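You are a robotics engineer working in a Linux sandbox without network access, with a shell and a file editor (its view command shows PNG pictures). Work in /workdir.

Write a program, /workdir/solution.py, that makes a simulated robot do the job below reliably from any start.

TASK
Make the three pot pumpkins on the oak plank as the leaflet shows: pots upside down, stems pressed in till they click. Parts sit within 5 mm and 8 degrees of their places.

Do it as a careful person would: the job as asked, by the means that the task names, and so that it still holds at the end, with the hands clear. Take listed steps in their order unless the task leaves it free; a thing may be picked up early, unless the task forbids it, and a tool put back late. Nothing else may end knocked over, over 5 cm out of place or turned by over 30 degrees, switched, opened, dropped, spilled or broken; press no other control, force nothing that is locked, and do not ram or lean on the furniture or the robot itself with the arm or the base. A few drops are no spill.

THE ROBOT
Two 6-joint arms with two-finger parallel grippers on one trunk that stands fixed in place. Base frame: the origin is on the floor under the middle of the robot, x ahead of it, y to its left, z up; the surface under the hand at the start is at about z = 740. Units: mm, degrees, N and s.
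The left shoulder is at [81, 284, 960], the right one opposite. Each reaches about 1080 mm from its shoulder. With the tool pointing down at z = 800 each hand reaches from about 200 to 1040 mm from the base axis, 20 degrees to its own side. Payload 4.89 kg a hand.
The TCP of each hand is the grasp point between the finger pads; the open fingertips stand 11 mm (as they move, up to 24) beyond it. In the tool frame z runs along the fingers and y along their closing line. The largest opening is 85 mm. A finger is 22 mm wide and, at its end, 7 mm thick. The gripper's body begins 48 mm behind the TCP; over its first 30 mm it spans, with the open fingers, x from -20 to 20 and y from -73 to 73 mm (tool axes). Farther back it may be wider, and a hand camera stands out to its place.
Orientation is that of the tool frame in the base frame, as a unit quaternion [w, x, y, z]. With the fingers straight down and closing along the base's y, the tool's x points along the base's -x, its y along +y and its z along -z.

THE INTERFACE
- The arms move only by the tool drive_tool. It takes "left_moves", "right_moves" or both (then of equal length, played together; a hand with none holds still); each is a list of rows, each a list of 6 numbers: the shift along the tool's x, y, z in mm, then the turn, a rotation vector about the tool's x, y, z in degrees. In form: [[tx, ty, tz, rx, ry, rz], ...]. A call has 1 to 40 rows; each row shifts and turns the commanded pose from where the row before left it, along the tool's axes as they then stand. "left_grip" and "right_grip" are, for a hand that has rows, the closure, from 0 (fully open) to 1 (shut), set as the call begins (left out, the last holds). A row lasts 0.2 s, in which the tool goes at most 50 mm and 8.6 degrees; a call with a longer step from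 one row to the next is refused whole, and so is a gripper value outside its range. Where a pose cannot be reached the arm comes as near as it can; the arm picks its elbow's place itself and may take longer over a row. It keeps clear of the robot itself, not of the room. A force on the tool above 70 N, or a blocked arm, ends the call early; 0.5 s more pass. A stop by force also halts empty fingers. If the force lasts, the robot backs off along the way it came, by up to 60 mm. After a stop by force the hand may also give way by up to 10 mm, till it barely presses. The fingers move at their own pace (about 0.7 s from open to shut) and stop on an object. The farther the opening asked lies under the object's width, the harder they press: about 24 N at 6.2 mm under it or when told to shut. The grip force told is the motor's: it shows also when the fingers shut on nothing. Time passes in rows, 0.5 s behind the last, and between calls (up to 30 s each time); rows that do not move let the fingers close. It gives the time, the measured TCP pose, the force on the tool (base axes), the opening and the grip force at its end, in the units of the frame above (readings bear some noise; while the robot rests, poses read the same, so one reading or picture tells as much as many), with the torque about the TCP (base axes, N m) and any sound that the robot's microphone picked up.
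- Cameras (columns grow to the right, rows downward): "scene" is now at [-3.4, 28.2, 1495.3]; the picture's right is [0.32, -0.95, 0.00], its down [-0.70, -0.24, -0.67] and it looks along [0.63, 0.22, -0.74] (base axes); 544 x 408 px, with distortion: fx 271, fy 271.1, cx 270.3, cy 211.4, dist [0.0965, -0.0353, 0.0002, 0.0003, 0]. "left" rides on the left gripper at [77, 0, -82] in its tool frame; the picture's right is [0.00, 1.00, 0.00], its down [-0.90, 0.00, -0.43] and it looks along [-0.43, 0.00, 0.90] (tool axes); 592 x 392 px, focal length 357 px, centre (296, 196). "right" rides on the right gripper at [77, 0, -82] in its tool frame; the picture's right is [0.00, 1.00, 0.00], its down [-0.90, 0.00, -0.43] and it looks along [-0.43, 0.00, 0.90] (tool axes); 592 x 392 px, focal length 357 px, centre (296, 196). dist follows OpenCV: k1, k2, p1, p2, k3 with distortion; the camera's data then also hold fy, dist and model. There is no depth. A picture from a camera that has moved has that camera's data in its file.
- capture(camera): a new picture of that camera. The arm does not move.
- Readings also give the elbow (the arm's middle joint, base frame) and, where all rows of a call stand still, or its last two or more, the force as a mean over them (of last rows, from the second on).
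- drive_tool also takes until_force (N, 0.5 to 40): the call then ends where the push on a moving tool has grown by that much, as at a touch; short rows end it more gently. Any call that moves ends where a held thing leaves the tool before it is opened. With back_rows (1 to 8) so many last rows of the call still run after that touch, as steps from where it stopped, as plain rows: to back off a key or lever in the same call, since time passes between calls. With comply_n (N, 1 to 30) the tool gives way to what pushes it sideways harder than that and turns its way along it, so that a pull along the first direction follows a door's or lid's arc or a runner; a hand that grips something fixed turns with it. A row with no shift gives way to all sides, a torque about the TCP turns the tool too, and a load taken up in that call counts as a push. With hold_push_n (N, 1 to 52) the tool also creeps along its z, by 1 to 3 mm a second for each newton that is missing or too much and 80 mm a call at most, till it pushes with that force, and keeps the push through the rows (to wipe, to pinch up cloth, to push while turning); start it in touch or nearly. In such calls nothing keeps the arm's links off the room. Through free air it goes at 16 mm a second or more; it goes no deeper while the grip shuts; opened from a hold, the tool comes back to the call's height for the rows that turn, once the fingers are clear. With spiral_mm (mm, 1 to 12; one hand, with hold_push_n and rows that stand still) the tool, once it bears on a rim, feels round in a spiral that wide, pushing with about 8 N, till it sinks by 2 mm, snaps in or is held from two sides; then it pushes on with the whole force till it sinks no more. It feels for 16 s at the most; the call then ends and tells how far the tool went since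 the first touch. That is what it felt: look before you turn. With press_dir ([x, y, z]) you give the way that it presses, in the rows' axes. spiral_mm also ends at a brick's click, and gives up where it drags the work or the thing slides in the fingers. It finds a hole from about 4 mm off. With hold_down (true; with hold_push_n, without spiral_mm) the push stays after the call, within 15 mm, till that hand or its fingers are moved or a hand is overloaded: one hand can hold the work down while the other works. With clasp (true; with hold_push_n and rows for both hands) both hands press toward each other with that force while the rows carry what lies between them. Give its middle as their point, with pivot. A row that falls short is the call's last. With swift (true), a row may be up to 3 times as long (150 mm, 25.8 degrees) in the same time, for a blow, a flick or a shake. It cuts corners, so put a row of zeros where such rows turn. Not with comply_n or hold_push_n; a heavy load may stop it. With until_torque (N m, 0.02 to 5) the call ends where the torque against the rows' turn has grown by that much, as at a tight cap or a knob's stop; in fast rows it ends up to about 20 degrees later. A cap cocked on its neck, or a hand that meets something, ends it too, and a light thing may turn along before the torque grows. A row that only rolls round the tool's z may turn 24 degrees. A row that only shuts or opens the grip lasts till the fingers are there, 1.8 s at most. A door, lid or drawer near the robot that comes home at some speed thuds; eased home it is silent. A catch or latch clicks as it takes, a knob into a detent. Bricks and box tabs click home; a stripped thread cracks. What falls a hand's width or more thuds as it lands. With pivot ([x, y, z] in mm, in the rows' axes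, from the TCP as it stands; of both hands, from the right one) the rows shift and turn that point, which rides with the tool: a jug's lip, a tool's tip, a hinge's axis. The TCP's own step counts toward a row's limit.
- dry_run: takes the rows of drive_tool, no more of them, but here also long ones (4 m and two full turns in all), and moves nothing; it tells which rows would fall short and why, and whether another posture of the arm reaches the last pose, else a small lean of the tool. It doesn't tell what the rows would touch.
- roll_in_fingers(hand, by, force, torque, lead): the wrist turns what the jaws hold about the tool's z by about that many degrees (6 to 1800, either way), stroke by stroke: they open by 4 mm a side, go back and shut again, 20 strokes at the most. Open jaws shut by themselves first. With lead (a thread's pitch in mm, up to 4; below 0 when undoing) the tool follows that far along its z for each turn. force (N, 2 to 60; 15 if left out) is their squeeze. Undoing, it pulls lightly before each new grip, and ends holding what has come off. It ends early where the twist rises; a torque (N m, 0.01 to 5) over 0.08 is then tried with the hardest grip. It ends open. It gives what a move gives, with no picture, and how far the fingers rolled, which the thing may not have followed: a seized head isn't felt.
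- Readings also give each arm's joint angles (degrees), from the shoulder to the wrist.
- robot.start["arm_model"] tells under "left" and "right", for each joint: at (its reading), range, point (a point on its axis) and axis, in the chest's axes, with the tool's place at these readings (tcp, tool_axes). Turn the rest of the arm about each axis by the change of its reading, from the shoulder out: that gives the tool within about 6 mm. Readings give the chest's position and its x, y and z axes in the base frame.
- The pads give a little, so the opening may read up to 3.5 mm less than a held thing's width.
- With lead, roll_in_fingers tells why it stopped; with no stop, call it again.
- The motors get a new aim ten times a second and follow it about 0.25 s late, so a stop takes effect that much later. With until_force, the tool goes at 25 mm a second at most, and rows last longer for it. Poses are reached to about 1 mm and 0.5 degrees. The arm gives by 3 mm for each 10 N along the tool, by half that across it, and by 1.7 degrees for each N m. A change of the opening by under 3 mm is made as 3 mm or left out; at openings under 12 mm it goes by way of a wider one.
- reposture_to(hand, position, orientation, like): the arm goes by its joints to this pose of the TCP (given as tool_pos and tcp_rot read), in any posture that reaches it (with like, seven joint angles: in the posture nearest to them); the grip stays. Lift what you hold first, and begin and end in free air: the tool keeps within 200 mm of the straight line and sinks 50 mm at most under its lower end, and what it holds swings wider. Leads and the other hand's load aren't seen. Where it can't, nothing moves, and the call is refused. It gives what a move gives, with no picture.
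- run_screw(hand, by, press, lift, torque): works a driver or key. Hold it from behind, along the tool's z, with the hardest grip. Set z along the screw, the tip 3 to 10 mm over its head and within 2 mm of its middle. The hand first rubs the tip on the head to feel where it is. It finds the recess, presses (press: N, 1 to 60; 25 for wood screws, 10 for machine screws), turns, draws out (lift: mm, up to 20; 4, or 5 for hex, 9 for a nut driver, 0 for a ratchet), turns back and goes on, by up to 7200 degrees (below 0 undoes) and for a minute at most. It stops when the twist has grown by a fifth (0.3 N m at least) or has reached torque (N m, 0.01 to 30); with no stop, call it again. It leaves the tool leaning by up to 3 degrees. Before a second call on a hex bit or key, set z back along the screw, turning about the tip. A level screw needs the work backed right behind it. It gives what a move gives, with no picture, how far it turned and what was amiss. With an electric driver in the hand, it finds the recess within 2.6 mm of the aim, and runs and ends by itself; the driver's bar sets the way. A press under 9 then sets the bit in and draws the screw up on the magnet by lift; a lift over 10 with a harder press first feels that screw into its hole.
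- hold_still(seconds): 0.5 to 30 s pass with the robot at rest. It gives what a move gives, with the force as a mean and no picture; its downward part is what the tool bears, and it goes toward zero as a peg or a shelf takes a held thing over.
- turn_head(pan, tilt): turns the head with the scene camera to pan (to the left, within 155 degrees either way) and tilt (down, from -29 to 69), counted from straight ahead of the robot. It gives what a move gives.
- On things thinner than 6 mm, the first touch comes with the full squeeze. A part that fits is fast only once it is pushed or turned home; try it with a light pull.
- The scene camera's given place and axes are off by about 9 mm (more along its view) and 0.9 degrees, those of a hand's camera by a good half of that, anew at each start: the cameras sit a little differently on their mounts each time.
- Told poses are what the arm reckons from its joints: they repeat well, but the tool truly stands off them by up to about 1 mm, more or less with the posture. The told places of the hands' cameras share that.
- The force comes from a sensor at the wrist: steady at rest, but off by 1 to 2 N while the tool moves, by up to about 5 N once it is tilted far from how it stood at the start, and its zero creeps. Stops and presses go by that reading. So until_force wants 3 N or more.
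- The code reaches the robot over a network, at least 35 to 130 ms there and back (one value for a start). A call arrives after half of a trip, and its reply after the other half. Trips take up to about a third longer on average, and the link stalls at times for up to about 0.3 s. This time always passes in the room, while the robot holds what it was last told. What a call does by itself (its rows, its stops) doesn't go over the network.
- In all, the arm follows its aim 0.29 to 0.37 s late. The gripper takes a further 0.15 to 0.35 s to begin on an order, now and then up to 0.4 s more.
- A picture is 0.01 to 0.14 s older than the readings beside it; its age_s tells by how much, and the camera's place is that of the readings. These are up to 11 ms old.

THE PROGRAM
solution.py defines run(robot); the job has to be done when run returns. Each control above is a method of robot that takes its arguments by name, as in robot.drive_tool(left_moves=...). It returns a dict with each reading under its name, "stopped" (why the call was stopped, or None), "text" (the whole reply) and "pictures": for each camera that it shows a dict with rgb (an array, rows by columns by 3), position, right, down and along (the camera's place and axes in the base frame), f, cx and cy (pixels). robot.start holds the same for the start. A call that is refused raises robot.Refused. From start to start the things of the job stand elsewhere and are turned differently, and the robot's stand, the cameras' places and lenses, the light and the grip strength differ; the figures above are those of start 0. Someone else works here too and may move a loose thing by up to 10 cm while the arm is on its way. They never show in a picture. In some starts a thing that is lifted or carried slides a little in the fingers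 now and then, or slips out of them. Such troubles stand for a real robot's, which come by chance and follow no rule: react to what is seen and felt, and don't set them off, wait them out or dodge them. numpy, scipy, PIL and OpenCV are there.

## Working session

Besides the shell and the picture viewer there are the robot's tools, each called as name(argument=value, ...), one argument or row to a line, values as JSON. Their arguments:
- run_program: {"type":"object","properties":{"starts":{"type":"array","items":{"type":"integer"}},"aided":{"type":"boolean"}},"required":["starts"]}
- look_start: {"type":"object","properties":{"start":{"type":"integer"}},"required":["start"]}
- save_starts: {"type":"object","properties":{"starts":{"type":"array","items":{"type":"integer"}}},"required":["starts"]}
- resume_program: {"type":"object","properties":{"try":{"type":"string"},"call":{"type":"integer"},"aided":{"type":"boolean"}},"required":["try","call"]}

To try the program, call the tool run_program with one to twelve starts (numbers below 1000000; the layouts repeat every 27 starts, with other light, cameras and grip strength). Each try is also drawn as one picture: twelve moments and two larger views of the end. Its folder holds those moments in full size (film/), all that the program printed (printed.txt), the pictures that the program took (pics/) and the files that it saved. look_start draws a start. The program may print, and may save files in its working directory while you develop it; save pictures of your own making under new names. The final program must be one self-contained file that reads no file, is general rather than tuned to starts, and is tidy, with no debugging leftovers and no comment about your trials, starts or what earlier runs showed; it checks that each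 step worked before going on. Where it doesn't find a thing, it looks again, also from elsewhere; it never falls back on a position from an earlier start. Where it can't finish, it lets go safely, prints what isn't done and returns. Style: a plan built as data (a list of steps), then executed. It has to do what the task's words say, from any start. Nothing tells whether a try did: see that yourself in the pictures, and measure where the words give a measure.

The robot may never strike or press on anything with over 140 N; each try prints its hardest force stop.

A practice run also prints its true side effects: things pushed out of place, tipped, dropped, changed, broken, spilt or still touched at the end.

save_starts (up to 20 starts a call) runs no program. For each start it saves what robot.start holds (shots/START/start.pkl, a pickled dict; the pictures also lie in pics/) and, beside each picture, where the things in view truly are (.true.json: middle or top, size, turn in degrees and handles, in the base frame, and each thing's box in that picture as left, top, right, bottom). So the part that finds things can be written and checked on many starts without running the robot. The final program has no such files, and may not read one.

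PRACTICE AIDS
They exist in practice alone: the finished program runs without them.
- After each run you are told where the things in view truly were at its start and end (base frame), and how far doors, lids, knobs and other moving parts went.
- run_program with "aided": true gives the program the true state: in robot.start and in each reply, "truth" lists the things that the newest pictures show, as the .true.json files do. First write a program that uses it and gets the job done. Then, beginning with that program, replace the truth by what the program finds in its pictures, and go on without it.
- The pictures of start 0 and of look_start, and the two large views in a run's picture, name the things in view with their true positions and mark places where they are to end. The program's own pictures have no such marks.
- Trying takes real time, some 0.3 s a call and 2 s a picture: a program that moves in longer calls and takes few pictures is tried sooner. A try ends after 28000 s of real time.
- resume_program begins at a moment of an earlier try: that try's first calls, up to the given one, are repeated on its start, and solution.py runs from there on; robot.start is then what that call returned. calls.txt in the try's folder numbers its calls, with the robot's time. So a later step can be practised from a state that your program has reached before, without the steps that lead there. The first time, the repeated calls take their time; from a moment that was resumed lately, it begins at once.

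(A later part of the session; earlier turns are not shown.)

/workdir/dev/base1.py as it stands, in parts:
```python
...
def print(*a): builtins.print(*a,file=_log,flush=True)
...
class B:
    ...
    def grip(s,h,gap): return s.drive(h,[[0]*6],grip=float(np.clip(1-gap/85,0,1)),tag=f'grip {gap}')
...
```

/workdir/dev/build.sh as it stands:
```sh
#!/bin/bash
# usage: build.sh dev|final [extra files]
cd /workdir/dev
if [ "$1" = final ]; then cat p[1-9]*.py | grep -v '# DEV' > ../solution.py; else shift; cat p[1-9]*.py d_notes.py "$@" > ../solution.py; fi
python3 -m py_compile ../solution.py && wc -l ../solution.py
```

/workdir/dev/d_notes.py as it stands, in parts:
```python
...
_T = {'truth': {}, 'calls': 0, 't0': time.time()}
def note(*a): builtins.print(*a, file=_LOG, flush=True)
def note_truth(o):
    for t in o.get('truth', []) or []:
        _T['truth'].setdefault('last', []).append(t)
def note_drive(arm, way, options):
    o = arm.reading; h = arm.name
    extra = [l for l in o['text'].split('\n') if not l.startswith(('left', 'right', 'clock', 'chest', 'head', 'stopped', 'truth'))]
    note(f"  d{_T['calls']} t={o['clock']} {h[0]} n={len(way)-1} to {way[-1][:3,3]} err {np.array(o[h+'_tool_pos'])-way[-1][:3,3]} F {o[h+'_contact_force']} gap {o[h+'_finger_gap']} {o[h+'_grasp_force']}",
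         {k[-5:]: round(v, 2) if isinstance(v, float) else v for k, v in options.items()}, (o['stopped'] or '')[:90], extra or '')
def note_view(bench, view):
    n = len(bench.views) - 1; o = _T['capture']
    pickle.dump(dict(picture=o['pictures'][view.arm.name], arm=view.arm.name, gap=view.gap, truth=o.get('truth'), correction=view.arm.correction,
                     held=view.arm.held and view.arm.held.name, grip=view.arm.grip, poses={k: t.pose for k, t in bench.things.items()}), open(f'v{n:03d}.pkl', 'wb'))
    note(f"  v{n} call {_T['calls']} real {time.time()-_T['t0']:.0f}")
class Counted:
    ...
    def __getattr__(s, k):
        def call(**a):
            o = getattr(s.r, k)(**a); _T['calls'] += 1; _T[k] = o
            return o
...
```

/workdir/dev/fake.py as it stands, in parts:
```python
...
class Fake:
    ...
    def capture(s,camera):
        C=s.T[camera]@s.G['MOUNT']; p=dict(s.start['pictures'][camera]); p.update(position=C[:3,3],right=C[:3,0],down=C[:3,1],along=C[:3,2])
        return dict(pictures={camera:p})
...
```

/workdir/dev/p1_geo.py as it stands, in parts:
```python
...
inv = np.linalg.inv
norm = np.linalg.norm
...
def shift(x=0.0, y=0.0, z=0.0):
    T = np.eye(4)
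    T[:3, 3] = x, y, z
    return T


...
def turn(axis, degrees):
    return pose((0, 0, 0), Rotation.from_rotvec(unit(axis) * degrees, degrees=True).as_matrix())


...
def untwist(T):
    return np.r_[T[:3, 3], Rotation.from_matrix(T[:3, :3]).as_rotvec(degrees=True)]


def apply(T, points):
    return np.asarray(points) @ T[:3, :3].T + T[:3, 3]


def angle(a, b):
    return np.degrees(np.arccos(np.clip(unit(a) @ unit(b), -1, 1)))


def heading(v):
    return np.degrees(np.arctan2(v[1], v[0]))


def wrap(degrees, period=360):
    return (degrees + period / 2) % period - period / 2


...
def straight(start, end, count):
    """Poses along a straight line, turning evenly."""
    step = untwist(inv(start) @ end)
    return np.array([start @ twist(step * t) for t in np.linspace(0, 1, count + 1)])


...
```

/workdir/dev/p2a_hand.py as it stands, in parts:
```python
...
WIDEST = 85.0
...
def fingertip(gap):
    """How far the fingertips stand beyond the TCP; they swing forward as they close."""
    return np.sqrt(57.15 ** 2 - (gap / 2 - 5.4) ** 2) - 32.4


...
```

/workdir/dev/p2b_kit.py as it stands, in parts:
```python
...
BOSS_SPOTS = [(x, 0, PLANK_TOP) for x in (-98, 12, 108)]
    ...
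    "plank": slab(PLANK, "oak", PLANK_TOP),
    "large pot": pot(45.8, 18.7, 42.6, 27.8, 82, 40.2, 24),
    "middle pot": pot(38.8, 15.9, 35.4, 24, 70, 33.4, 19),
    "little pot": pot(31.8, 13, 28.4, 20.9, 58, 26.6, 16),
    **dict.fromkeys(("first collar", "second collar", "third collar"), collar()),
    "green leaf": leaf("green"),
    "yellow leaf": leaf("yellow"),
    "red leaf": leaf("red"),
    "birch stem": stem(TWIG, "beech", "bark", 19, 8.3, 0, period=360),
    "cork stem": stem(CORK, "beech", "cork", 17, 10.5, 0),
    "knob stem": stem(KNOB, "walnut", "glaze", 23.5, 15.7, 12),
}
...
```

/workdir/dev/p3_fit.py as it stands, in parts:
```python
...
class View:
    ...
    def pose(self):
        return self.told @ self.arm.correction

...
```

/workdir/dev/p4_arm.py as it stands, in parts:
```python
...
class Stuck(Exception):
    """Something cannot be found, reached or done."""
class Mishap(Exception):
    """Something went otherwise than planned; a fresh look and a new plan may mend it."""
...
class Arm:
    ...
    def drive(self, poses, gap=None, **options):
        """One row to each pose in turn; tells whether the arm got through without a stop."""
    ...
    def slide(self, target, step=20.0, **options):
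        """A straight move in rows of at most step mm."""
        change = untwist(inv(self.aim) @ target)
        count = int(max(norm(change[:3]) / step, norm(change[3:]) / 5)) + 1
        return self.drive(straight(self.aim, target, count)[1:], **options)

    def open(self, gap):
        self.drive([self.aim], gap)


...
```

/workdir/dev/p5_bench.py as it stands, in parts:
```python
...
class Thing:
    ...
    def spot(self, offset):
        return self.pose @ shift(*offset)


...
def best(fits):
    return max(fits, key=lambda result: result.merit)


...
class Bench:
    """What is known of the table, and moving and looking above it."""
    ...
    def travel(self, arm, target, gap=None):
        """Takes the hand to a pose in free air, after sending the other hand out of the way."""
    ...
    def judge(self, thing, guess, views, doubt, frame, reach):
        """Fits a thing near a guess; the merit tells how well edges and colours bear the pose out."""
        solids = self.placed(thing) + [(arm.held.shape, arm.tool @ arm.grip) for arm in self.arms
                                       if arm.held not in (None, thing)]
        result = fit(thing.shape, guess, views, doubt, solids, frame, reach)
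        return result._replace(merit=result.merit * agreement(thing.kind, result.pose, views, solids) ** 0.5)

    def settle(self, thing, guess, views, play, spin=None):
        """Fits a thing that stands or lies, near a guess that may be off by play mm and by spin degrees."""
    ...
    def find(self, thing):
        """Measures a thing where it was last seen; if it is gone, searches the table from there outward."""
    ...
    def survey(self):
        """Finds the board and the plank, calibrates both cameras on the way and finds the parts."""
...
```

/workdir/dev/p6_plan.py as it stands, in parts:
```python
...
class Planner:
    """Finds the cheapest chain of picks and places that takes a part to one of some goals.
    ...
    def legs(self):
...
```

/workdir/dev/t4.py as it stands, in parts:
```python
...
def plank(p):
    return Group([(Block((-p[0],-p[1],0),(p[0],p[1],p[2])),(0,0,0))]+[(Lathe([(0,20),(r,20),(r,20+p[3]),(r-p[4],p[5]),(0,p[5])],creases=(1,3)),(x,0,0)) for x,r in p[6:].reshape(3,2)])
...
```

```bash
cd /workdir && cat > dev/p7_work.py <<'E'


# ---------------------------------------------------------------- the work

# boss: counted from the plank's end with the largest one; turn: of the part against the plank.
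Step = namedtuple("Step", "action part boss turn", defaults=(0,))

PLAN = [
    Step("stack", "large pot", 0),
    Step("stack", "middle pot", 1),
    Step("stack", "little pot", 2),
    Step("stack", "first collar", 0),
    Step("stack", "second collar", 1),
    Step("stack", "third collar", 2),
    Step("stack", "green leaf", 0, turn=150),
    Step("stack", "yellow leaf", 1, turn=200),
    Step("stack", "red leaf", 2, turn=165),
    Step("plug", "birch stem", 0),
    Step("plug", "cork stem", 1),
    Step("plug", "knob stem", 2),
]
ATTEMPTS = 10


class Builder:
    """Carries out the steps of the plan, each till the cameras confirm it."""

    def __init__(self, robot):
        self.bench = Bench(robot)
        self.stacks = [[] for _ in BOSS_SPOTS]
        self.clicked = set()

    def support(self, step):
        """The thing that decides where a part belongs: its pot, or for a pot the plank."""
        stack = self.stacks[step.boss]
        return stack[0] if stack else self.bench.plank

    def goal(self, step):
        stack = self.stacks[step.boss]
        T = self.bench.plank.spot(BOSS_SPOTS[step.boss]) @ shift(z=sum(thing.kind.top for thing in stack))
        T[:2, 3] = stack[0].pose[:2, 3] if stack else T[:2, 3]
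        return T @ turn(Z, step.turn)

    def sits(self, step):
        thing = self.bench.things[step.part]
        off = inv(self.goal(step)) @ thing.pose
        twisted = abs(wrap(heading(off[:, 0]), thing.kind.period)) if thing.kind.period else 0
        note("sits?", step.part, off[:3, 3], round(angle(off[:3, 2], Z), 1), round(twisted, 1))  # DEV
        return norm(off[:2, 3]) < 2.3 and abs(off[2, 3]) < 2.5 and angle(off[:3, 2], Z) < 5 and twisted < 4.5

    def confirm(self, thing, view):
        """Checks in one view that a thing is still where it was, and refines its pose."""
        result = self.bench.settle(thing, thing.pose, [view], 1.5, spin=1.5)
        note_fit("confirm", thing, result)  # DEV
        if result.points > 25:
            if result.merit < 0.7 * SURE or norm(result.pose[:3, 3] - thing.pose[:3, 3]) > 5:
                return False
            thing.pose = result.pose
        return True

    def check_hold(self, arm, view):
        """Measures how the part sits in the fingers; gives how far its base has slid."""
        thing, before = arm.held, arm.grip
        tip = shift(z=fingertip(arm.grasp.width) - 5)

        def tried(move):
            guess = view.tool @ move @ before
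            return self.bench.judge(thing, guess, [view], (2.5, 0.7, 2.5, 1.5, 6, 1.5), view.tool[:3, :3], 6)

        result = tried(np.eye(4))
        note_fit("hold", thing, result, inv(view.tool) @ result.pose @ inv(before))  # DEV
        if result.merit < SURE:
            result = best(tried(shift(x, 0, z) @ tip @ turn(Y, swing) @ inv(tip))
                          for x, z, swing in itertools.product((-7, 0, 7), (-7, 0, 7), (-20, 0, 20)))
            note_fit("hold wide", thing, result, inv(view.tool) @ result.pose @ inv(before))  # DEV
        if result.merit > 0.7 * SURE and result.points > 15:
            arm.grip = inv(view.tool) @ result.pose
        return norm(arm.grip[:3, 3] - before[:3, 3]) + 0.5 * angle(arm.grip[:3, 2], before[:3, 2])

    def withdraw(self, arm, opening):
        """Opens the fingers and takes the hand back along them."""
        arm.held = None
        arm.open(opening)
        arm.slide(arm.aim @ shift(z=-STAND_OFF), 8)

    def pick(self, thing, leg):
        bench, arm, grasp = self.bench, leg.arm, leg.grasp
        relative = inv(thing.pose) @ leg.pick
        bench.travel(arm, leg.pick @ shift(z=-STAND_OFF), WIDEST)
        if not self.confirm(thing, bench.capture(arm)):
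            raise Mishap(f"the {thing.name} is not where it was")
        tool = thing.pose @ relative
        arm.slide(tool @ shift(z=-STAND_OFF + 2), gap=grasp.opening)
        arm.open(grasp.opening)
        reached = arm.drive(np.r_[straight(arm.aim, tool @ shift(z=-9), 9)[1:], straight(tool @ shift(z=-9), tool, 5)[1:]],
                            until_force=6) or norm(arm.tool[:3, 3] - tool[:3, 3]) < 2
        if reached:
            arm.open(0)
        if not reached or not -5 < arm.gap - grasp.width < 3:
            thing.failed.append(tool)
            self.withdraw(arm, min(grasp.opening + 4, WIDEST))
            raise Mishap(f"the fingers missed the {thing.name}")
        arm.held, arm.grasp = thing, grasp._replace(width=min(arm.gap + 1, WIDEST))
        arm.grip = inv(arm.tool) @ thing.pose
        arm.grip[1, 3] = (inv(tool) @ thing.pose)[1, 3]
        arm.slide(shift(z=HOVER) @ arm.aim, 6)
        self.check_hold(arm, bench.capture(arm))

    def hover(self, thing, leg, support):
        """Brings a part over its target and looks at both; gives the target, or None if the part has slid."""
        bench, arm = self.bench, leg.arm
        relative = inv(support.pose) @ leg.target
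        bench.travel(arm, shift(z=HOVER) @ leg.place)
        view = bench.capture(arm)
        if self.check_hold(arm, view) > 4:
            return None
        if not self.confirm(support, view):
            raise Mishap(f"the {support.name} is not where it was")
        spin = wrap(heading(support.pose[:, 0]) - heading((leg.target @ inv(relative))[:, 0]))
        return pose((support.pose @ relative)[:3, 3], (turn(Z, spin * bool(support.kind.period)) @ leg.target)[:3, :3])

    def lower(self, arm, target, beyond, force=4.0):
        """Lowers the held part to its target and a little beyond, till it touches; gives how high it then is."""
        tool = target @ inv(arm.grip)
        free = max(8.0, 3 - arm.held.shape.box[0, 2])
        arm.slide(shift(z=max(HOVER - 4, free)) @ tool, 6)
        tool = shift(*(arm.aim - arm.tool)[:3, 3]) @ tool
        heights = np.r_[np.arange(HOVER - 8, free, -4.0), np.linspace(free, -beyond, int((free + beyond) / 1.2) + 1)]
        arm.drive([shift(z=height) @ tool for height in heights], until_force=force)
        return (arm.tool @ arm.grip - target)[2, 3]

    def set_down(self, arm, target):
        thing = arm.held
        height = self.lower(arm, target, 0.5 if isinstance(thing.shape, Sheet) else 2.0)
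        note("lowered", thing.name, round(height, 1))  # DEV
        if height > 3:
            arm.slide(shift(z=HOVER - height) @ arm.aim, 6)
            raise Mishap(f"the {thing.name} met something on its way down")
        thing.pose = target
        self.withdraw(arm, arm.grasp.opening)

    def press_home(self, arm, target):
        thing = arm.held
        height = self.lower(arm, target, 0.0, 5.0)
        note("inserted", thing.name, round(height, 1))  # DEV
        if height > 12:
            arm.slide(shift(z=HOVER - height) @ arm.aim, 6)
            raise Mishap(f"the {thing.name} missed its hole")
        for _ in range(8):
            arm.slide(shift(z=-1.5) @ arm.aim, 0.75)
            note("press", (arm.tool @ arm.grip - target)[:3, 3], arm.reading["text"][-300:].replace("\n", " | "))  # DEV
            if "click" in arm.reading["text"] or abs(arm.reading[arm.name + "_contact_force"][2]) > 35:
                break
        thing.pose = target
        self.clicked.add(thing)
        self.withdraw(arm, arm.grasp.opening)

    def move(self, step, finish, drops):
        """Takes a part one leg nearer to its goal."""
        bench = self.bench
        thing = bench.things[step.part]
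        goals = [(shift(z=drop) @ self.goal(step), 0.4 * drop) for drop in drops]
        self.pick(thing, Planner(bench, thing, goals).legs()[0])
        for _ in range(4):
            leg = Planner(bench, thing, goals).legs()[0]
            try:
                target = self.hover(thing, leg, self.support(step) if leg.last and goals else bench.board)
                if target is not None:
                    (finish if leg.last and goals else self.set_down)(leg.arm, target)
                    return
            except Mishap as mishap:
                note("mishap", mishap)  # DEV
                if not leg.arm.held:
                    raise
                goals = []
        raise Stuck(f"the {thing.name} could not be set down")

    def carry_out(self, step, finish, drops):
        bench = self.bench
        thing = bench.things[step.part]
        bench.find(self.support(step))
        for _ in range(ATTEMPTS):
            try:
                self.move(step, finish, drops)
            except Mishap as mishap:
                note("mishap", mishap)  # DEV
                bench.find(self.support(step))
            bench.find(thing)
            if self.sits(step) or thing in self.clicked:
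                self.stacks[step.boss].append(thing)
                return
        raise Stuck(f"the {thing.name} did not come to sit in its place")

    def stack(self, step):
        self.carry_out(step, self.set_down, (0, 2, 4) if self.stacks[step.boss] else (0,))

    def plug(self, step):
        self.carry_out(step, self.press_home, (0,))

    def clear_hands(self):
        for arm in self.bench.arms:
            if not arm.at_home:
                self.bench.travel(arm, arm.home)


def run(robot):
    robot = Counted(robot)  # DEV
    builder, done = Builder(robot), 0
    try:
        builder.bench.survey()
        for step in PLAN:
            note("STEP", step, "call", _T["calls"])  # DEV
            getattr(builder, step.action)(step)
            done += 1
    except (Stuck, Mishap) as trouble:
        print(f"Stopped: {trouble}. Not done: {', '.join(step.part for step in PLAN[done:])}.")
    builder.clear_hands()
E
python3 - <<'E'
p='/workdir/dev/d_notes.py'; s=open(p).read()
s=s.replace("n = len(bench.views) - 1; o = _T['capture']","n = _T['views'] = _T.get('views', -1) + 1; o = _T['capture']\n    for t in o.get('truth') or []: _T['truth'][t['name']] = [t] if t['name'] != 'burlap collar' else [u for u in o['truth'] if u['name'] == t['name']]")
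s=s.replace('''def note_truth(o):
    for t in o.get('truth', []) or []:
        _T['truth'].setdefault('last', []).append(t)
''','''_TN={'plank':'oak display plank','board':'pumpkin parts board','large pot':'large pumpkin pot','middle pot':'middle pumpkin pot','little pot':'little pumpkin pot','green leaf':'green maple leaf','yellow leaf':'yellow maple leaf','red leaf':'red maple leaf','birch stem':'birch twig stem','cork stem':'cork stem','knob stem':'green knob stem'}
def note_fit(what, thing, r, change=None):
    s = f"{what} {thing.name} m={r.merit:.2f} n={r.points}"
    if r.pose is not None:
        c = apply(r.pose, thing.shape.box.mean(0) + (1.2 * X if 'birch' in thing.name else 0)); s += f" at {c} tilt {angle(r.pose[:3,2],Z):.0f} yaw {heading(r.pose[:,0]):.0f}"
        ts = _T['truth'].get(_TN.get(thing.name, 'burlap collar'))
        if ts:
            t = min(ts, key=lambda t: norm(c - t['centre'])); s += f" ERR {c - t['centre']} true tilt {t['tilt']} yaw {t['yaw']}"
    if change is not None: s += f" change {untwist(change)}"
    note(s)
''')
s=s.replace("o = getattr(s.r, k)(**a); _T['calls'] += 1; _T[k] = o","o = getattr(s.r, k)(**a); _T['calls'] += 1; _T[k] = o")
open(p,'w').write(s)
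E
dev/build.sh dev && cd /tmp && timeout 500 python3 /workdir/dev/fake.py 0 2>&1 | tail -12
```

```text
1512 ../solution.py
Stopped: the large pot was not found. Not done: large pot, middle pot, little pot, first collar, second collar, third collar, green leaf, yellow leaf, red leaf, birch stem, cork stem, knob stem.
rip': 0.0}  ['']
  v38 call 83 real 125
  d84 t=171.8 r n=17 to [ 795.8 -320.6  982.1] err [ 0.  0. -0.] F [0.0, 0.0, 0.0] gap 85.0 0.0 {'_grip': 0.0}  ['']
  v39 call 85 real 125
    try 0.26 [ 901.1 -164.6  777.6] 0.03 488
search large pot m=0.03 n=486 at [ 903.3 -163.6  774.4] tilt 106 yaw -27
  d86 t=174.6 r n=11 to [ 500. -560. 1120.] err [ 0. -0. -0.] F [0.0, 0.0, 0.0] gap 85.0 0.0 {}  ['']
```

run_program(
  starts=[27,34,49,46],
  aided=true,
)

```text
start 27: the program crashed; ended at 209 s after 70 calls; force stops 0; side effects: pumpkin pot large is still touched; picture: runs/011_start27/film.png
truly, at the start (base frame, mm): oak display plank middle [848.0, 180.0, 752.0], turned -90.0 degrees; large pumpkin pot middle [674.0, 566.0, 790.0], turned -90.0 degrees; burlap collar middle [625.0, 146.0, 761.0], turned -90.0 degrees; green maple leaf middle [721.0, 146.0, 766.0], turned -90.0 degrees; middle pumpkin pot middle [674.0, 456.0, 784.0], turned -90.0 degrees; burlap collar middle [625.0, 56.0, 761.0], turned -90.0 degrees; yellow maple leaf middle [721.0, 56.0, 766.0], turned -90.0 degrees; little pumpkin pot middle [673.0, 359.0, 778.0], turned -90.0 degrees; burlap collar middle [624.0, -34.0, 761.0], turned -90.0 degrees; red maple leaf middle [721.0, -34.0, 766.0], turned -90.0 degrees; birch twig stem middle [629.0, -156.0, 758.0], turned 60.0 degrees; cork stem middle [788.0, -131.0, 751.0], turned -157.0 degrees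; green knob stem middle [782.0, -67.0, 752.0], turned -84.0 degrees; pumpkin parts board middle [672.0, 231.0, 755.0], turned -90.0 degrees; cabinet handle middle [855.0, 475.0, 758.0], turned -78.0 degrees; cabinet knob middle [965.0, 440.0, 756.0], turned -90.0 degrees
truly, at the end (base frame, mm): oak display plank middle [848.0, 180.0, 752.0], turned -90.0 degrees; large pumpkin pot middle [691.0, 223.0, 817.0], turned -89.0 degrees; burlap collar middle [625.0, 146.0, 761.0], turned -90.0 degrees; green maple leaf middle [721.0, 146.0, 766.0], turned -90.0 degrees; middle pumpkin pot middle [674.0, 456.0, 784.0], turned -90.0 degrees; burlap collar middle [625.0, 56.0, 761.0], turned -90.0 degrees; yellow maple leaf middle [721.0, 56.0, 766.0], turned -90.0 degrees; little pumpkin pot middle [673.0, 359.0, 778.0], turned -90.0 degrees; burlap collar middle [624.0, -34.0, 761.0], turned -90.0 degrees; red maple leaf middle [721.0, -34.0, 766.0], turned -90.0 degrees; birch twig stem middle [629.0, -156.0, 758.0], turned 60.0 degrees; cork stem middle [788.0, -131.0, 751.0], turned -157.0 degrees; green knob stem middle [782.0, -67.0, 752.0], turned -84.0 degrees; pumpkin parts board middle [672.0, 231.0, 755.0], turned -90.0 degrees; pot pumpkin leaflet middle [1002.0, 195.0, 860.0], turned -90.0 degrees; burlap square middle [867.0, -102.0, 741.0], its own corners [[805.0, -52.0, 740.0], [820.0, -161.0, 740.0], [928.0, -150.0, 741.0], [914.0, -42.0, 741.0]], 100% lying open
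truly, parts that move: glue gun switch slides from 0 (shut) to 12 (open) mm: 0 at the start, 0 to 0 on the way, 0 at the end
Stopped: the left hand found no free way. Not done: large pot, middle pot, little pot, first collar, second collar, third collar, green leaf, yellow leaf, red leaf, birch stem, cork stem, knob stem.
Traceback (most recent call last):
  File "solution.py", line 1478, in run
    builder.clear_hands()
    ~~~~~~~~~~~~~~~~~~~^^
  File "solution.py", line 1464, in clear_hands
    self.bench.travel(arm, arm.home)
    ~~~~~~~~~~~~~~~~~^^^^^^^^^^^^^^^
  File "solution.py", line 963, in travel
    raise Stuck(f"the {arm.name} hand found no free way")
<run_path>.Stuck: the left hand found no free way

start 34: the program ran to its end; ended at 478 s after 181 calls; force stops 0; side effects: pumpkin pot little is still touched; picture: runs/011_start34/film.png
truly, at the start (base frame, mm): oak display plank middle [948.0, 230.0, 752.0], turned -90.0 degrees; large pumpkin pot middle [783.0, 573.0, 790.0], turned -92.0 degrees; burlap collar middle [721.0, 155.0, 761.0], turned -92.0 degrees; green maple leaf middle [817.0, 152.0, 766.0], turned -92.0 degrees; middle pumpkin pot middle [779.0, 463.0, 784.0], turned -92.0 degrees; burlap collar middle [717.0, 65.0, 761.0], turned -92.0 degrees; yellow maple leaf middle [814.0, 62.0, 766.0], turned -92.0 degrees; little pumpkin pot middle [775.0, 366.0, 778.0], turned -92.0 degrees; burlap collar middle [714.0, -25.0, 761.0], turned -92.0 degrees; red maple leaf middle [811.0, -28.0, 766.0], turned -92.0 degrees; birch twig stem middle [835.0, -176.0, 749.0], turned 87.0 degrees; cork stem middle [678.0, -154.0, 758.0], turned 12.0 degrees; green knob stem middle [894.0, -70.0, 752.0], turned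 -19.0 degrees; pumpkin parts board middle [771.0, 238.0, 755.0], turned -92.0 degrees
truly, at the end (base frame, mm): oak display plank middle [948.0, 230.0, 752.0], turned -90.0 degrees; large pumpkin pot middle [947.0, 328.0, 799.0], turned 174.0 degrees; burlap collar middle [721.0, 155.0, 761.0], turned -92.0 degrees; green maple leaf middle [817.0, 152.0, 766.0], turned -92.0 degrees; middle pumpkin pot middle [946.0, 218.0, 793.0], turned -144.0 degrees; burlap collar middle [717.0, 65.0, 761.0], turned -92.0 degrees; yellow maple leaf middle [814.0, 62.0, 766.0], turned -92.0 degrees; little pumpkin pot middle [500.0, 538.0, 1086.0], turned 44.0 degrees; burlap collar middle [714.0, -25.0, 761.0], turned -92.0 degrees; red maple leaf middle [811.0, -28.0, 766.0], turned -92.0 degrees; birch twig stem middle [835.0, -176.0, 749.0], turned 87.0 degrees; cork stem middle [678.0, -154.0, 758.0], turned 12.0 degrees; green knob stem middle [894.0, -70.0, 752.0], turned -19.0 degrees
truly, parts that move: glue gun trigger turns from 0 (shut) to 18 (open) degrees: -0 at the start, -0 to -0 on the way, -0 at the end; glue gun switch slides from 0 (shut) to 12 (open) mm: 0 at the start, 0 to 0 on the way, 0 at the end
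Stopped: the left hand found no free way. Not done: little pot, first collar, second collar, third collar, green leaf, yellow leaf, red leaf, birch stem, cork stem, knob stem.

start 49: the program ran to its end; ended at 492 s after 182 calls; force stops 0; side effects: none; picture: runs/011_start49/film.png
truly, at the start (base frame, mm): oak display plank middle [891.0, 285.0, 752.0], turned 88.0 degrees; large pumpkin pot middle [722.0, 561.0, 790.0], turned -90.0 degrees; burlap collar middle [672.0, 141.0, 761.0], turned -90.0 degrees; green maple leaf middle [769.0, 141.0, 766.0], turned -90.0 degrees; middle pumpkin pot middle [721.0, 451.0, 784.0], turned -90.0 degrees; burlap collar middle [672.0, 51.0, 761.0], turned -90.0 degrees; yellow maple leaf middle [768.0, 51.0, 766.0], turned -90.0 degrees; little pumpkin pot middle [720.0, 354.0, 778.0], turned -90.0 degrees; burlap collar middle [671.0, -39.0, 761.0], turned -90.0 degrees; red maple leaf middle [768.0, -39.0, 766.0], turned -90.0 degrees; birch twig stem middle [837.0, -68.0, 749.0], turned -9.0 degrees; cork stem middle [607.0, 53.0, 753.0], turned 62.0 degrees; green knob stem middle [724.0, -186.0, 755.0], turned -2.0 degrees; pumpkin parts board middle [720.0, 226.0, 755.0], turned -90.0 degrees; burlap square middle [917.0, -52.0, 741.0], its own corners [[855.0, -2.0, 740.0], [870.0, -111.0, 740.0], [978.0, -100.0, 741.0], [964.0, 8.0, 741.0]], 100% lying open
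truly, at the end (base frame, mm): oak display plank middle [891.0, 285.0, 752.0], turned 88.0 degrees; large pumpkin pot middle [885.0, 187.0, 799.0], turned -50.0 degrees; burlap collar middle [672.0, 141.0, 761.0], turned -90.0 degrees; green maple leaf middle [769.0, 141.0, 766.0], turned -90.0 degrees; middle pumpkin pot middle [889.0, 296.0, 793.0], turned -102.0 degrees; burlap collar middle [672.0, 51.0, 761.0], turned -90.0 degrees; yellow maple leaf middle [768.0, 51.0, 766.0], turned -90.0 degrees; little pumpkin pot middle [703.0, 509.0, 776.0], turned -172.0 degrees; burlap collar middle [671.0, -39.0, 761.0], turned -90.0 degrees; red maple leaf middle [768.0, -39.0, 766.0], turned -90.0 degrees; birch twig stem middle [837.0, -68.0, 749.0], turned -9.0 degrees; cork stem middle [606.0, 51.0, 753.0], turned 67.0 degrees; green knob stem middle [724.0, -186.0, 755.0], turned -2.0 degrees
truly, parts that move: glue gun trigger turns from 0 (shut) to 18 (open) degrees: -0 at the start, -0 to -0 on the way, -0 at the end; glue gun switch slides from 0 (shut) to 12 (open) mm: 0 at the start, 0 to 0 on the way, 0 at the end
Stopped: the left hand found no free way. Not done: little pot, first collar, second collar, third collar, green leaf, yellow leaf, red leaf, birch stem, cork stem, knob stem.

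start 46: the program ran to its end; ended at 334 s after 123 calls; force stops 0; side effects: none; picture: runs/011_start46/film.png
truly, at the start (base frame, mm): oak display plank middle [948.0, 180.0, 752.0], turned -90.0 degrees; large pumpkin pot middle [767.0, 521.0, 790.0], turned -89.0 degrees; burlap collar middle [728.0, 101.0, 761.0], turned -89.0 degrees; green maple leaf middle [824.0, 102.0, 766.0], turned -89.0 degrees; middle pumpkin pot middle [769.0, 411.0, 784.0], turned -89.0 degrees; burlap collar middle [729.0, 11.0, 761.0], turned -89.0 degrees; yellow maple leaf middle [826.0, 12.0, 766.0], turned -89.0 degrees; little pumpkin pot middle [771.0, 314.0, 778.0], turned -89.0 degrees; burlap collar middle [731.0, -79.0, 761.0], turned -89.0 degrees; red maple leaf middle [827.0, -78.0, 766.0], turned -89.0 degrees; birch twig stem middle [655.0, 83.0, 749.0], turned -14.0 degrees; cork stem middle [645.0, -19.0, 751.0], turned -128.0 degrees; green knob stem middle [695.0, -236.0, 752.0], turned -27.0 degrees; pumpkin parts board middle [773.0, 186.0, 755.0], turned -89.0 degrees
truly, at the end (base frame, mm): oak display plank middle [948.0, 180.0, 752.0], turned -90.0 degrees; large pumpkin pot middle [949.0, 276.0, 799.0], turned -45.0 degrees; burlap collar middle [728.0, 101.0, 761.0], turned -89.0 degrees; green maple leaf middle [824.0, 102.0, 766.0], turned -89.0 degrees; middle pumpkin pot middle [752.0, 515.0, 781.0], turned -159.0 degrees; burlap collar middle [729.0, 11.0, 761.0], turned -89.0 degrees; yellow maple leaf middle [826.0, 12.0, 766.0], turned -89.0 degrees; little pumpkin pot middle [771.0, 314.0, 778.0], turned -89.0 degrees; burlap collar middle [731.0, -79.0, 761.0], turned -89.0 degrees; red maple leaf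 middle [827.0, -78.0, 766.0], turned -89.0 degrees; birch twig stem middle [655.0, 83.0, 749.0], turned -14.0 degrees; cork stem middle [645.0, -19.0, 751.0], turned -128.0 degrees; green knob stem middle [695.0, -236.0, 752.0], turned -27.0 degrees
truly, parts that move: glue gun trigger turns from 0 (shut) to 18 (open) degrees: -0 at the start, -0 to -0 on the way, -0 at the end; glue gun switch slides from 0 (shut) to 12 (open) mm: 0 at the start, 0 to 0 on the way, 0 at the end
Stopped: the left hand found no free way. Not done: middle pot, little pot, first collar, second collar, third collar, green leaf, yellow leaf, red leaf, birch stem, cork stem, knob stem.
```

```bash
cd /workdir && grep -v "^    try\|^  v[0-9]" runs/011_start34/log.txt | cut -c1-230 | sed -n '19,200p' | head -130
```

```text
  d28 t=81.8 r n=12 to [755.4 -53.5 918.3] err [0.5 0.7 0.1] F [0.0, 0.2, 1.3] gap 85.2 0.0 {'_grip': 0.0}  
  d30 t=84.1 r n=7 to [ 739.3 -153.7  969.8] err [-0.3  0.1  0. ] F [0.1, 0.9, -0.8] gap 85.2 0.0 {'_grip': 0.0}  
  d32 t=89.1 r n=21 to [ 794.8 -146.7  920. ] err [ 0.1  0.5 -0.2] F [0.3, -0.5, 1.0] gap 85.2 0.1 {'_grip': 0.0}  
  d34 t=96.4 r n=32 to [742.7 -77.6 918.6] err [-0.3  0.3 -0.4] F [0.2, 0.0, 0.0] gap 85.2 0.1 {'_grip': 0.0}  
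  d36 t=102.2 r n=25 to [ 709.8 -151.   918.6] err [ 0.1  0.  -0. ] F [0.1, 0.0, 0.0] gap 85.2 0.0 {'_grip': 0.0}  
  d38 t=109.5 r n=32 to [685.3   1.5 902.7] err [-0.8  0.5 -0.1] F [-0.1, -0.1, 0.1] gap 85.2 0.0 {'_grip': 0.0}  
calibrated right [ 1.7  6.7  3.6  0.3 -0.3 -0.1] 1806 0.17
stock board m=0.56 n=3486 at [770.5 238.3 754.6] tilt 0 yaw -92 ERR [-0.5  0.3 -0.4] true tilt 0 yaw -92.0
stock plank m=0.51 n=1449 at [947.8 229.2 752. ] tilt 0 yaw -90 ERR [-0.2 -0.8 -0. ] true tilt 0 yaw -90.0
stock large pot m=0.49 n=245 at [782.6 572.7 789.6] tilt 180 yaw -92 ERR [-0.4 -0.3 -0.4] true tilt 180 yaw -92.0
stock middle pot m=0.47 n=321 at [778.6 462.6 784.2] tilt 180 yaw -92 ERR [-0.4 -0.4  0.2] true tilt 180 yaw -92.0
stock little pot m=0.52 n=781 at [775.  365.8 778.1] tilt 180 yaw -92 ERR [ 0.  -0.2  0.1] true tilt 180 yaw -92.0
stock first collar m=0.51 n=1062 at [720.4 154.8 760.6] tilt 0 yaw -91 ERR [-0.6 -0.2 -0.4] true tilt 0 yaw -92.0
stock second collar m=0.52 n=1650 at [717.1  65.  760.6] tilt 0 yaw -91 ERR [ 0.1 -0.  -0.4] true tilt 0 yaw -92.0
stock third collar m=0.55 n=1429 at [713.7 -24.7 760.3] tilt 0 yaw -91 ERR [-0.3  0.3 -0.7] true tilt 0 yaw -92.0
stock green leaf m=0.57 n=1098 at [817.3 151.2 765.5] tilt 0 yaw -92 ERR [ 0.3 -0.8 -0.5] true tilt 0 yaw -92.0
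stock yellow leaf m=0.61 n=1228 at [814.   61.3 765.7] tilt 0 yaw -92 ERR [-0.  -0.7 -0.3] true tilt 0 yaw -92.0
stock red leaf m=0.55 n=1496 at [810.5 -28.2 765.5] tilt 0 yaw -92 ERR [-0.5 -0.2 -0.5] true tilt 0 yaw -92.0
stock birch stem m=0.37 n=779 at [ 834.5 -176.6  747.4] tilt 90 yaw 85 ERR [-0.5 -0.6 -1.6] true tilt 88 yaw 87.0
stock cork stem m=0.60 n=806 at [ 677.4 -153.8  757.8] tilt 107 yaw 107 ERR [-0.6  0.2 -0.2] true tilt 107 yaw 12.0
stock knob stem m=0.62 n=690 at [893.5 -69.9 751.7] tilt 77 yaw -92 ERR [-0.5  0.1 -0.3] true tilt 78 yaw -19.0
STEP Step(action='stack', part='large pot', boss=0, turn=0) call 39
  d40 t=144.0 r n=19 to [ 500. -560. 1120.] err [ 2.3 -0.4 -0.4] F [0.2, 0.5, -0.7] gap 85.2 0.1 {'_grip': 0.0}  
  d41 t=147.6 l n=14 to [914.1 287.4 989.4] err [-0.5 -0.4 -0.1] F [0.2, 0.4, -0.1] gap 85.2 0.1 {'_grip': 0.0}  
  d43 t=151.6 l n=16 to [871.8 153.3 974.1] err [-0.5 -0.6 -0.4] F [-0.3, 0.3, 0.7] gap 85.2 0.1 {'_grip': 0.0}  
measure plank m=0.45 n=489 at [947.1 229.  752.4] tilt 0 yaw -90 ERR [-0.9 -1.   0.4] true tilt 0 yaw -90.0
plan large pot 270 [(0, 'L', 0, 0.1, 7.2, 12), (35, 'L', 0, 1.6, 7.2, 63), (35, 'L', 44, 0.6, 4.6, 37), (8, 'L', 44, 0.5, 5.7, 36), (8, 'L', 26, 1.7, 5.0, 65), (45, 'L', 26, 1.3, 5.0, 40)]
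  d45 t=159.9 l n=24 to [828.3 544.1 879.2] err [-0.6  0.1  0.2] F [0.1, -0.5, 0.3] gap 85.2 0.1 {'_grip': 0.0}  
confirm large pot m=0.06 n=235 at [783.2 572.1 789.2] tilt 180 yaw -92 ERR [-28.8   4.1  -0.8] true tilt 180 yaw -91.0
mishap the large pot is not where it was
  d47 t=162.8 l n=10 to [913.5 287.2 989.7] err [-0.5 -0.1 -0.6] F [-0.1, 1.1, 0.3] gap 85.2 0.1 {'_grip': 0.0}  
  d49 t=166.8 l n=16 to [871.2 153.  974.5] err [-0.2 -0.2 -0.2] F [0.0, 0.2, 0.6] gap 85.2 0.0 {'_grip': 0.0}  
measure plank m=0.46 n=486 at [947.3 229.1 752.8] tilt 0 yaw -90 ERR [-0.7 -0.9  0.8] true tilt 0 yaw -90.0
  d51 t=172.1 l n=16 to [771.8 591.5 932.9] err [-1.2 -0.4 -0.7] F [0.5, -0.1, 1.0] gap 85.2 0.0 {'_grip': 0.0}  
  d53 t=176.3 l n=17 to [771.8 553.9 932.9] err [-0.4 -0.4 -0.3] F [0.1, 0.1, 0.6] gap 85.2 0.0 {'_grip': 0.0}  
measure large pot m=0.08 n=439 at [783.4 573.1 789.3] tilt 180 yaw -92 ERR [-28.6   5.1  -0.7] true tilt 180 yaw -91.0
search near large pot m=0.47 n=481 at [812.2 567.1 790.2] tilt 180 yaw -0 ERR [ 0.2 -0.9  0.2] true tilt 180 yaw -91.0
sits? large pot [-239.9 -135.4   71. ] 180.0 0
plan large pot 265 [(0, 'L', 0, 0.1, 7.2, 12), (35, 'L', 0, 1.6, 7.2, 63), (35, 'L', 44, 0.6, 4.9, 37), (8, 'L', 44, 0.5, 5.7, 36), (8, 'L', 26, 1.7, 5.0, 66), (45, 'L', 26, 1.3, 5.0, 40)]
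  d55 t=185.7 l n=10 to [765.5 540.1 879.7] err [-1.  -0.4 -0. ] F [-0.2, 0.4, 1.1] gap 85.2 0.1 {'_grip': 0.0}  
confirm large pot m=0.50 n=231 at [812.2 566.9 790. ] tilt 180 yaw -0 ERR [ 0.2 -1.1  0. ] true tilt 180 yaw -91.0
  d57 t=187.4 l n=1 to [765.8 540.1 877.7] err [-0.1 -0.2 -0.4] F [-0.3, -0.2, 1.4] gap 25.9 0.1 {'_grip': 0.69}  
  d58 t=188.3 l n=1 to [765.8 540.1 877.7] err [-0.1 -0.2 -0.4] F [-0.3, -0.4, 1.4] gap 25.9 0.1 {'_grip': 0.69}  
  d59 t=191.8 l n=14 to [775.3 545.6 825.8] err [-0.8 -0.1 -0.6] F [-0.1, -0.1, 0.9] gap 25.9 0.0 {'force': 6}  
  d60 t=193.3 l n=1 to [775.3 545.6 825.8] err [-0.9 -0.2 -0.6] F [-0.7, -0.1, 1.4] gap 9.6 24.5 {'_grip': 1.0}  
  d61 t=195.0 l n=5 to [775.3 545.6 855.8] err [-0.9 -0.1 -0.6] F [0.2, -0.1, -1.2] gap 9.6 24.9 {}  
hold large pot m=0.54 n=156 at [811.3 566.3 820.6] tilt 179 yaw -0 ERR [-0.7 -0.7 -0.4] true tilt 179 yaw -92.0 change [-0.3  0.9  0.3  1.3  0.1 -0. ]
plan large pot 225 [(0, 'L', 50, 0.0, 7.4, 11), (35, 'L', 50, 1.7, 7.4, 65), (35, 'L', 44, 0.6, 5.7, 35), (9, 'L', 44, 0.5, 5.7, 36), (9, 'L', 26, 1.7, 5.0, 66), (45, 'L', 26, 1.3, 5.0, 40)]
  d63 t=205.3 l n=40 to [783.1 318.3 897.3] err [-0.3 -0.8 -0.2] F [1.6, 1.5, -1.2] gap 9.6 24.8 {}  
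  d64 t=209.4 l n=17 to [725.7 244.5 863.5] err [-0.4 -0.7 -0. ] F [2.1, 1.9, -1.8] gap 9.6 24.4 {}  
hold large pot m=0.48 n=155 at [750.  232.  815.9] tilt 105 yaw 52 ERR [-0.   0.   0.9] true tilt 105 yaw 21.0 change [ 0.1  0.  -0.2  0.2  0.  -0. ]
confirm board m=0.44 n=182 at [770.9 237.9 754.9] tilt 0 yaw -92 ERR [-0.1 -0.1 -0.1] true tilt 0 yaw -92.0
  d66 t=210.8 l n=1 to [726.2 243.9 859.8] err [-0.7 -0.3  0. ] F [1.6, 1.4, -1.3] gap 9.6 25.1 {}  
  d67 t=214.1 l n=13 to [726.8 244.2 831.8] err [-0.4 -1.1  3.1] F [2.3, 1.1, 0.5] gap 9.6 24.8 {'force': 4.0} stopped in row 13 (left hand): the force on the tool changed by as much as was asked; the  
lowered large pot 1.2
  d68 t=215.4 l n=1 to [726.8 244.2 834.9] err [-0.4 -1.1  0.1] F [2.3, 1.7, -0.1] gap 26.9 0.1 {'_grip': 0.69}  
  d69 t=217.5 l n=7 to [694.  281.6 858.3] err [-0.8 -0.6  0.3] F [2.6, 1.4, 0.1] gap 26.9 0.1 {}  
  d70 t=223.1 l n=23 to [739.8 251.5 929.4] err [-0.4 -0.3  0.2] F [0.3, 0.3, 1.0] gap 84.7 0.1 {'_grip': 0.0}  
  d72 t=227.4 l n=17 to [739.8 213.8 929.4] err [-0.4 -0.4  0.4] F [0.3, 0.4, 0.8] gap 84.7 0.0 {'_grip': 0.0}  
measure large pot m=0.53 n=412 at [749.  229.6 787.3] tilt 105 yaw 53 ERR [ 0.  -0.4  0.3] true tilt 105 yaw 19.0
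sits? large pot [  67.  -223.3   37.9] 105.3 0
plan large pot 48 [(0, 'L', 44, 0.6, 5.3, 35), (8, 'L', 44, 0.5, 5.7, 36), (8, 'L', 26, 1.7, 5.0, 66), (42, 'L', 26, 1.3, 5.0, 40)]
  d74 t=232.3 l n=17 to [777.2 191.3 828.5] err [-0.2 -0.8  0.6] F [-0.8, -0.2, 0.5] gap 84.7 0.0 {'_grip': 0.0}  
confirm large pot m=0.62 n=167 at [749.8 229.5 787.3] tilt 105 yaw 53 ERR [ 0.8 -0.5  0.3] true tilt 105 yaw 19.0
  d76 t=233.3 l n=1 to [777.3 192.1 826.8] err [-0.4 -0.5  0.5] F [-0.7, -0.4, 1.1] gap 84.7 0.0 {'_grip': 0.0}  
  d77 t=234.2 l n=1 to [777.3 192.1 826.8] err [-0.3 -0.6  0.6] F [-0.7, -0.5, 1.0] gap 84.7 0.1 {'_grip': 0.0}  
  d78 t=237.7 l n=14 to [759.7 217.3 783.6] err [-0.5 -0.8 -0.2] F [-1.0, -0.2, 0.8] gap 84.7 0.1 {'force': 6}  
  d79 t=239.7 l n=1 to [759.7 217.3 783.6] err [-0.3 -0.9  0.1] F [-0.8, -0.3, 0.8] gap 71.3 24.9 {'_grip': 1.0}  
  d80 t=241.4 l n=5 to [759.7 217.3 813.6] err [-0.4 -0.6  0.5] F [-1.3, -0.7, -2.2] gap 71.3 24.7 {}  
hold large pot m=0.57 n=115 at [748.7 229.6 817.1] tilt 105 yaw 53 ERR [ 0.7 -0.4  1.1] true tilt 105 yaw 19.0 change [ 0.6 -0.1  1.5  0.1  0.3 -0.2]
plan large pot 28 [(0, 'L', 50, 0.0, 5.6, 35), (8, 'L', 50, 0.5, 5.8, 35), (8, 'L', 26, 1.7, 5.0, 66), (43, 'L', 26, 1.3, 5.0, 40)]
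  d82 t=251.2 l n=39 to [757.3 585.1 812.7] err [-0.5  0.1  0.3] F [1.0, 0.7, -1.7] gap 71.3 24.8 {}  
hold large pot m=0.51 n=115 at [762.7 568.6 816.1] tilt 106 yaw -148 ERR [-0.3 -0.4  0.1] true tilt 105 yaw 178.0 change [-0.   0.1  0.1  0.  -0.  -0.1]
confirm board m=0.65 n=58 at [770.4 238.  755.4] tilt 0 yaw -92 ERR [-0.6 -0.   0.4] true tilt 0 yaw -92.0
  d84 t=252.5 l n=1 to [756.9 585.2 809.5] err [-1.1 -0.1  0.3] F [1.5, 0.9, -1.4] gap 71.3 24.4 {}  
  d85 t=256.0 l n=13 to [758.  585.4 781.3] err [-0.8 -0.4  2.5] F [1.4, 0.8, 0.4] gap 71.3 25.1 {'force': 4.0} stopped in row 13 (left hand): the force on the tool changed by as much as was asked; the  
lowered large pot 0.5
  d86 t=257.3 l n=1 to [758.  585.4 783.8] err [-0.8 -0.4  0. ] F [1.0, 1.1, 0.0] gap 85.2 0.0 {'_grip': 0.0}  
  d87 t=259.4 l n=7 to [750.2 616.2 828.6] err [-0.7  0.6  0.6] F [1.4, 0.5, -0.6] gap 85.2 0.1 {}  
  d88 t=265.0 l n=24 to [751.5 587.3 929.6] err [-0.9 -0.1  0.2] F [0.1, -0.3, -0.3] gap 85.2 0.1 {'_grip': 0.0}  
  d90 t=269.2 l n=17 to [751.5 549.7 929.6] err [-0.6  0.5  0.4] F [-0.4, 0.0, 0.8] gap 85.2 0.0 {'_grip': 0.0}  
measure large pot m=0.45 n=442 at [765.6 568.9 787.1] tilt 106 yaw -147 ERR [-0.4 -0.1  0.1] true tilt 105 yaw 176.0
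sits? large pot [-204.4 -169.1   37.8] 105.5 0
plan large pot 8 [(0, 'L', 26, 1.7, 5.0, 66), (42, 'L', 26, 1.3, 5.0, 40)]
  d92 t=274.5 l n=19 to [746.  630.9 805.3] err [-0.8 -0.   0.9] F [1.8, 1.0, -0.6] gap 85.2 0.1 {'_grip': 0.0}  
confirm large pot m=0.48 n=220 at [765.7 568.8 786.9] tilt 105 yaw -148 ERR [-0.3 -0.2 -0.1] true tilt 105 yaw 176.0
  d94 t=275.6 l n=1 to [746.7 629.  804.8] err [-1.3  0.1  0.6] F [2.0, 1.5, -0.8] gap 85.2 0.2 {'_grip': 0.0}  
  d95 t=276.5 l n=1 to [746.7 629.  804.8] err [-1.2  0.2  0.8] F [2.0, 1.4, -0.7] gap 85.2 0.0 {'_grip': 0.0}  
  d96 t=280.0 l n=14 to [760.8 583.  782.5] err [-1.2  0.5  0.9] F [2.0, 1.4, -0.6] gap 85.2 0.0 {'force': 6}  
  d97 t=282.0 l n=1 to [760.8 583.  782.5] err [-1.3  0.1  0.9] F [2.0, 1.6, -0.5] gap 73.7 24.8 {'_grip': 1.0}  
  d98 t=283.9 l n=6 to [760.8 583.  812.5] err [-1.1 -0.5  0.5] F [1.8, 1.7, -3.2] gap 73.7 24.5 {}  
hold large pot m=0.48 n=132 at [764.6 567.9 815.8] tilt 106 yaw -148 ERR [-0.4 -0.1 -0.2] true tilt 105 yaw 177.0 change [-1.   0.3  0.4 -0.4  0.5  0.4]
plan large pot 2 [(0, 'L', 50, 0.0, 4.6, 64), (42, 'L', 50, 1.3, 4.6, 41)]
  d100 t=294.9 l n=40 to [946.1 326.1 846.7] err [0.1 0.5 0.1] F [-0.2, -0.4, -0.2] gap 73.7 24.8 {}  
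  d101 t=295.8 l n=1 to [946.1 326.1 846.7] err [ 0.   0.5 -0.1] F [-0.2, -0.2, -0.5] gap 73.7 24.7 {}  
hold large pot m=0.59 n=132 at [948.1 327.7 831. ] tilt 0 yaw 75 ERR [ 0.1 -0.3 -0. ] true tilt 1 yaw 174.0 change [-0.1  0.   0.3  0.1  0.2 -0.1]
confirm plank m=0.28 n=36 at [947.2 229.5 753. ] tilt 0 yaw -90 ERR [-0.8 -0.5  1. ] true tilt 0 yaw -90.0
  d103 t=296.9 l n=1 to [946.  326.4 843.1] err [0.1 0.4 0.2] F [-0.3, 0.1, -0.2] gap 73.7 24.7 {}  
  d104 t=300.2 l n=13 to [945.9 326.  815. ] err [-0.3  0.6  0.2] F [-0.3, 0.2, 1.2] gap 73.7 24.7 {'force': 4.0}  
lowered large pot -1.9
  d105 t=301.5 l n=1 to [945.9 326.  815. ] err [-0.3  0.6  0.2] F [-0.7, 0.0, 1.4] gap 84.7 0.0 {'_grip': 0.0}  
  d106 t=303.6 l n=7 to [914.4 308.5 856.5] err [-0.8 -0.2  0.1] F [-0.5, 0.5, 0.7] gap 84.7 0.1 {}  
  d107 t=307.4 l n=15 to [936.6 346.4 944.8] err [-0.8 -0.3  0.4] F [0.2, 0.1, 0.0] gap 84.7 0.0 {'_grip': 0.0}  
  d109 t=311.7 l n=17 to [924.4 287.4 938.9] err [-0.6 -0.6  0.2] F [-0.4, 0.1, 0.8] gap 84.7 0.1 {'_grip': 0.0}  
measure large pot m=0.44 n=508 at [947.4 326.9 799.7] tilt 0 yaw 75 ERR [ 0.4 -1.1  0.7] true tilt 0 yaw 174.0
sits? large pot [ 0.6 -0.1 -1.8] 0.0 0
STEP Step(action='stack', part='middle pot', boss=1, turn=0) call 110
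  d111 t=316.2 l n=17 to [913.6 287.7 990.4] err [-1.1 -0.9 -0.1] F [-0.1, -0.2, -0.2] gap 84.7 0.1 {'_grip': 0.0}  
  d113 t=320.3 l n=16 to [871.2 153.6 975.1] err [-0.8 -1.   0.2] F [-0.6, 0.2, 0.4] gap 84.7 0.1 {'_grip': 0.0}  
measure plank m=0.46 n=353 at [946.8 228.9 753. ] tilt 0 yaw -90 ERR [-1.2 -1.1  1. ] true tilt 0 yaw -90.0
plan middle pot 521 [(0, 'L', 1, 0.1, 7.1, 12), (80, 'L', 1, 1.6, 7.1, 63), (80, 'L', 44, 0.5, 9.5, 35), (46, 'L', 44, 0.5, 9.5, 35), (46, 'L', 26, 1.7, 9.0, 65), (144, 'L', 26, 1.3, 9.0, 40)]
  d115 t=327.2 l n=9 to [819.  437.2 870.5] err [-1.  -0.4  0.7] F [-0.5, -0.6, -0.3] gap 84.7 0.1 {'_grip': 0.0}  
confirm middle pot m=0.44 n=197 at [778.6 462.8 784.2] tilt 180 yaw -92 ERR [-0.4 -0.2  0.2] true tilt 180 yaw -92.0
  d117 t=329.0 l n=1 to [818.7 437.6 868.5] err [-0.8 -0.2  0.3] F [-0.5, -0.7, -0.2] gap 26.9 0.0 {'_grip': 0.69}  
  d118 t=329.9 l n=1 to [818.7 437.6 868.5] err [-0.8 -0.2  0.3] F [-0.5, -0.5, -0.2] gap 26.9 0.0 {'_grip': 0.69}  
  d119 t=333.4 l n=14 to [809.  443.7 816.8] err [-0.6  0.1  0.3] F [-0.5, -0.2, 0.0] gap 26.9 0.0 {'force': 6}  
  d120 t=334.9 l n=1 to [809.  443.7 816.8] err [-0.6  0.2 -0.1] F [-0.7, -0.3, 0.0] gap 9.6 24.6 {'_grip': 1.0}  
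  d121 t=336.6 l n=5 to [809.  443.7 846.8] err [-0.4 -0.8  0.3] F [-0.6, 0.2, -2.0] gap 9.6 24.8 {}  
hold middle pot m=0.44 n=138 at [777.9 462.  815.2] tilt 178 yaw -92 ERR [-0.1 -1.   0.2] true tilt 178 yaw -91.0 change [ 0.4 -0.3  0.8 -2.1  0.   0. ]
plan middle pot 440 [(0, 'L', 50, 0.0, 6.4, 10), (80, 'L', 50, 1.7, 6.4, 65), (80, 'L', 44, 0.5, 9.4, 35), (46, 'L', 44, 0.5, 9.4, 35), (46, 'L', 26, 1.7, 9.0, 65), (144, 'L', 26, 1.3, 9.0, 40)]
  d123 t=346.6 l n=30 to [736.1 461.8 852.4] err [-0.5 -0.3  0.8] F [-0.9, 0.2, 0.1] gap 9.6 24.8 {}  
hold middle pot m=0.39 n=137 at [758.7 472.1 811.3] tilt 105 yaw -28 ERR [-0.3 -0.9 -0.7] true tilt 105 yaw -27.0 change [-0.2 -0.   0.4 -0.3 -0.   0. ]
confirm board m=0.67 n=10 at [770.3 238.  755.4] tilt 0 yaw -92 ERR [-0.7 -0.   0.4] true tilt 0 yaw -92.0
  d125 t=347.7 l n=1 to [736.  461.4 848.5] err [-0.4  0.2  1.3] F [-0.7, 0.4, 0.4] gap 9.6 24.9 {}  
  d126 t=351.1 l n=13 to [736.3 461.1 819.3] err [-0.7 -0.   3.2] F [-0.8, -0.1, 1.7] gap 9.6 24.6 {'force': 4.0} stopped in row 13 (left hand): the force on the tool changed by as much as was asked; the  
lowered middle pot -0.0
  d127 t=352.6 l n=1 to [736.3 461.1 822.5] err [-0.7 -0.3  0. ] F [-1.2, 0.3, 1.6] gap 26.9 0.1 {'_grip': 0.69}  
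  d128 t=354.7 l n=7 to [701.  425.7 845.4] err [-0.9 -1.2  0.2] F [-0.7, 0.7, 0.8] gap 26.9 0.1 {}  
  d129 t=363.3 l n=36 to [751.1 486.2 911.6] err [-0.7 -1.3  0.3] F [0.2, 0.0, 0.2] gap 85.2 0.1 {'_grip': 0.0}  
  d131 t=367.5 l n=17 to [751.1 459.  911.6] err [ 0.  -0.7  0.2] F [-0.8, -0.3, 0.1] gap 85.2 0.1 {'_grip': 0.0}  
```

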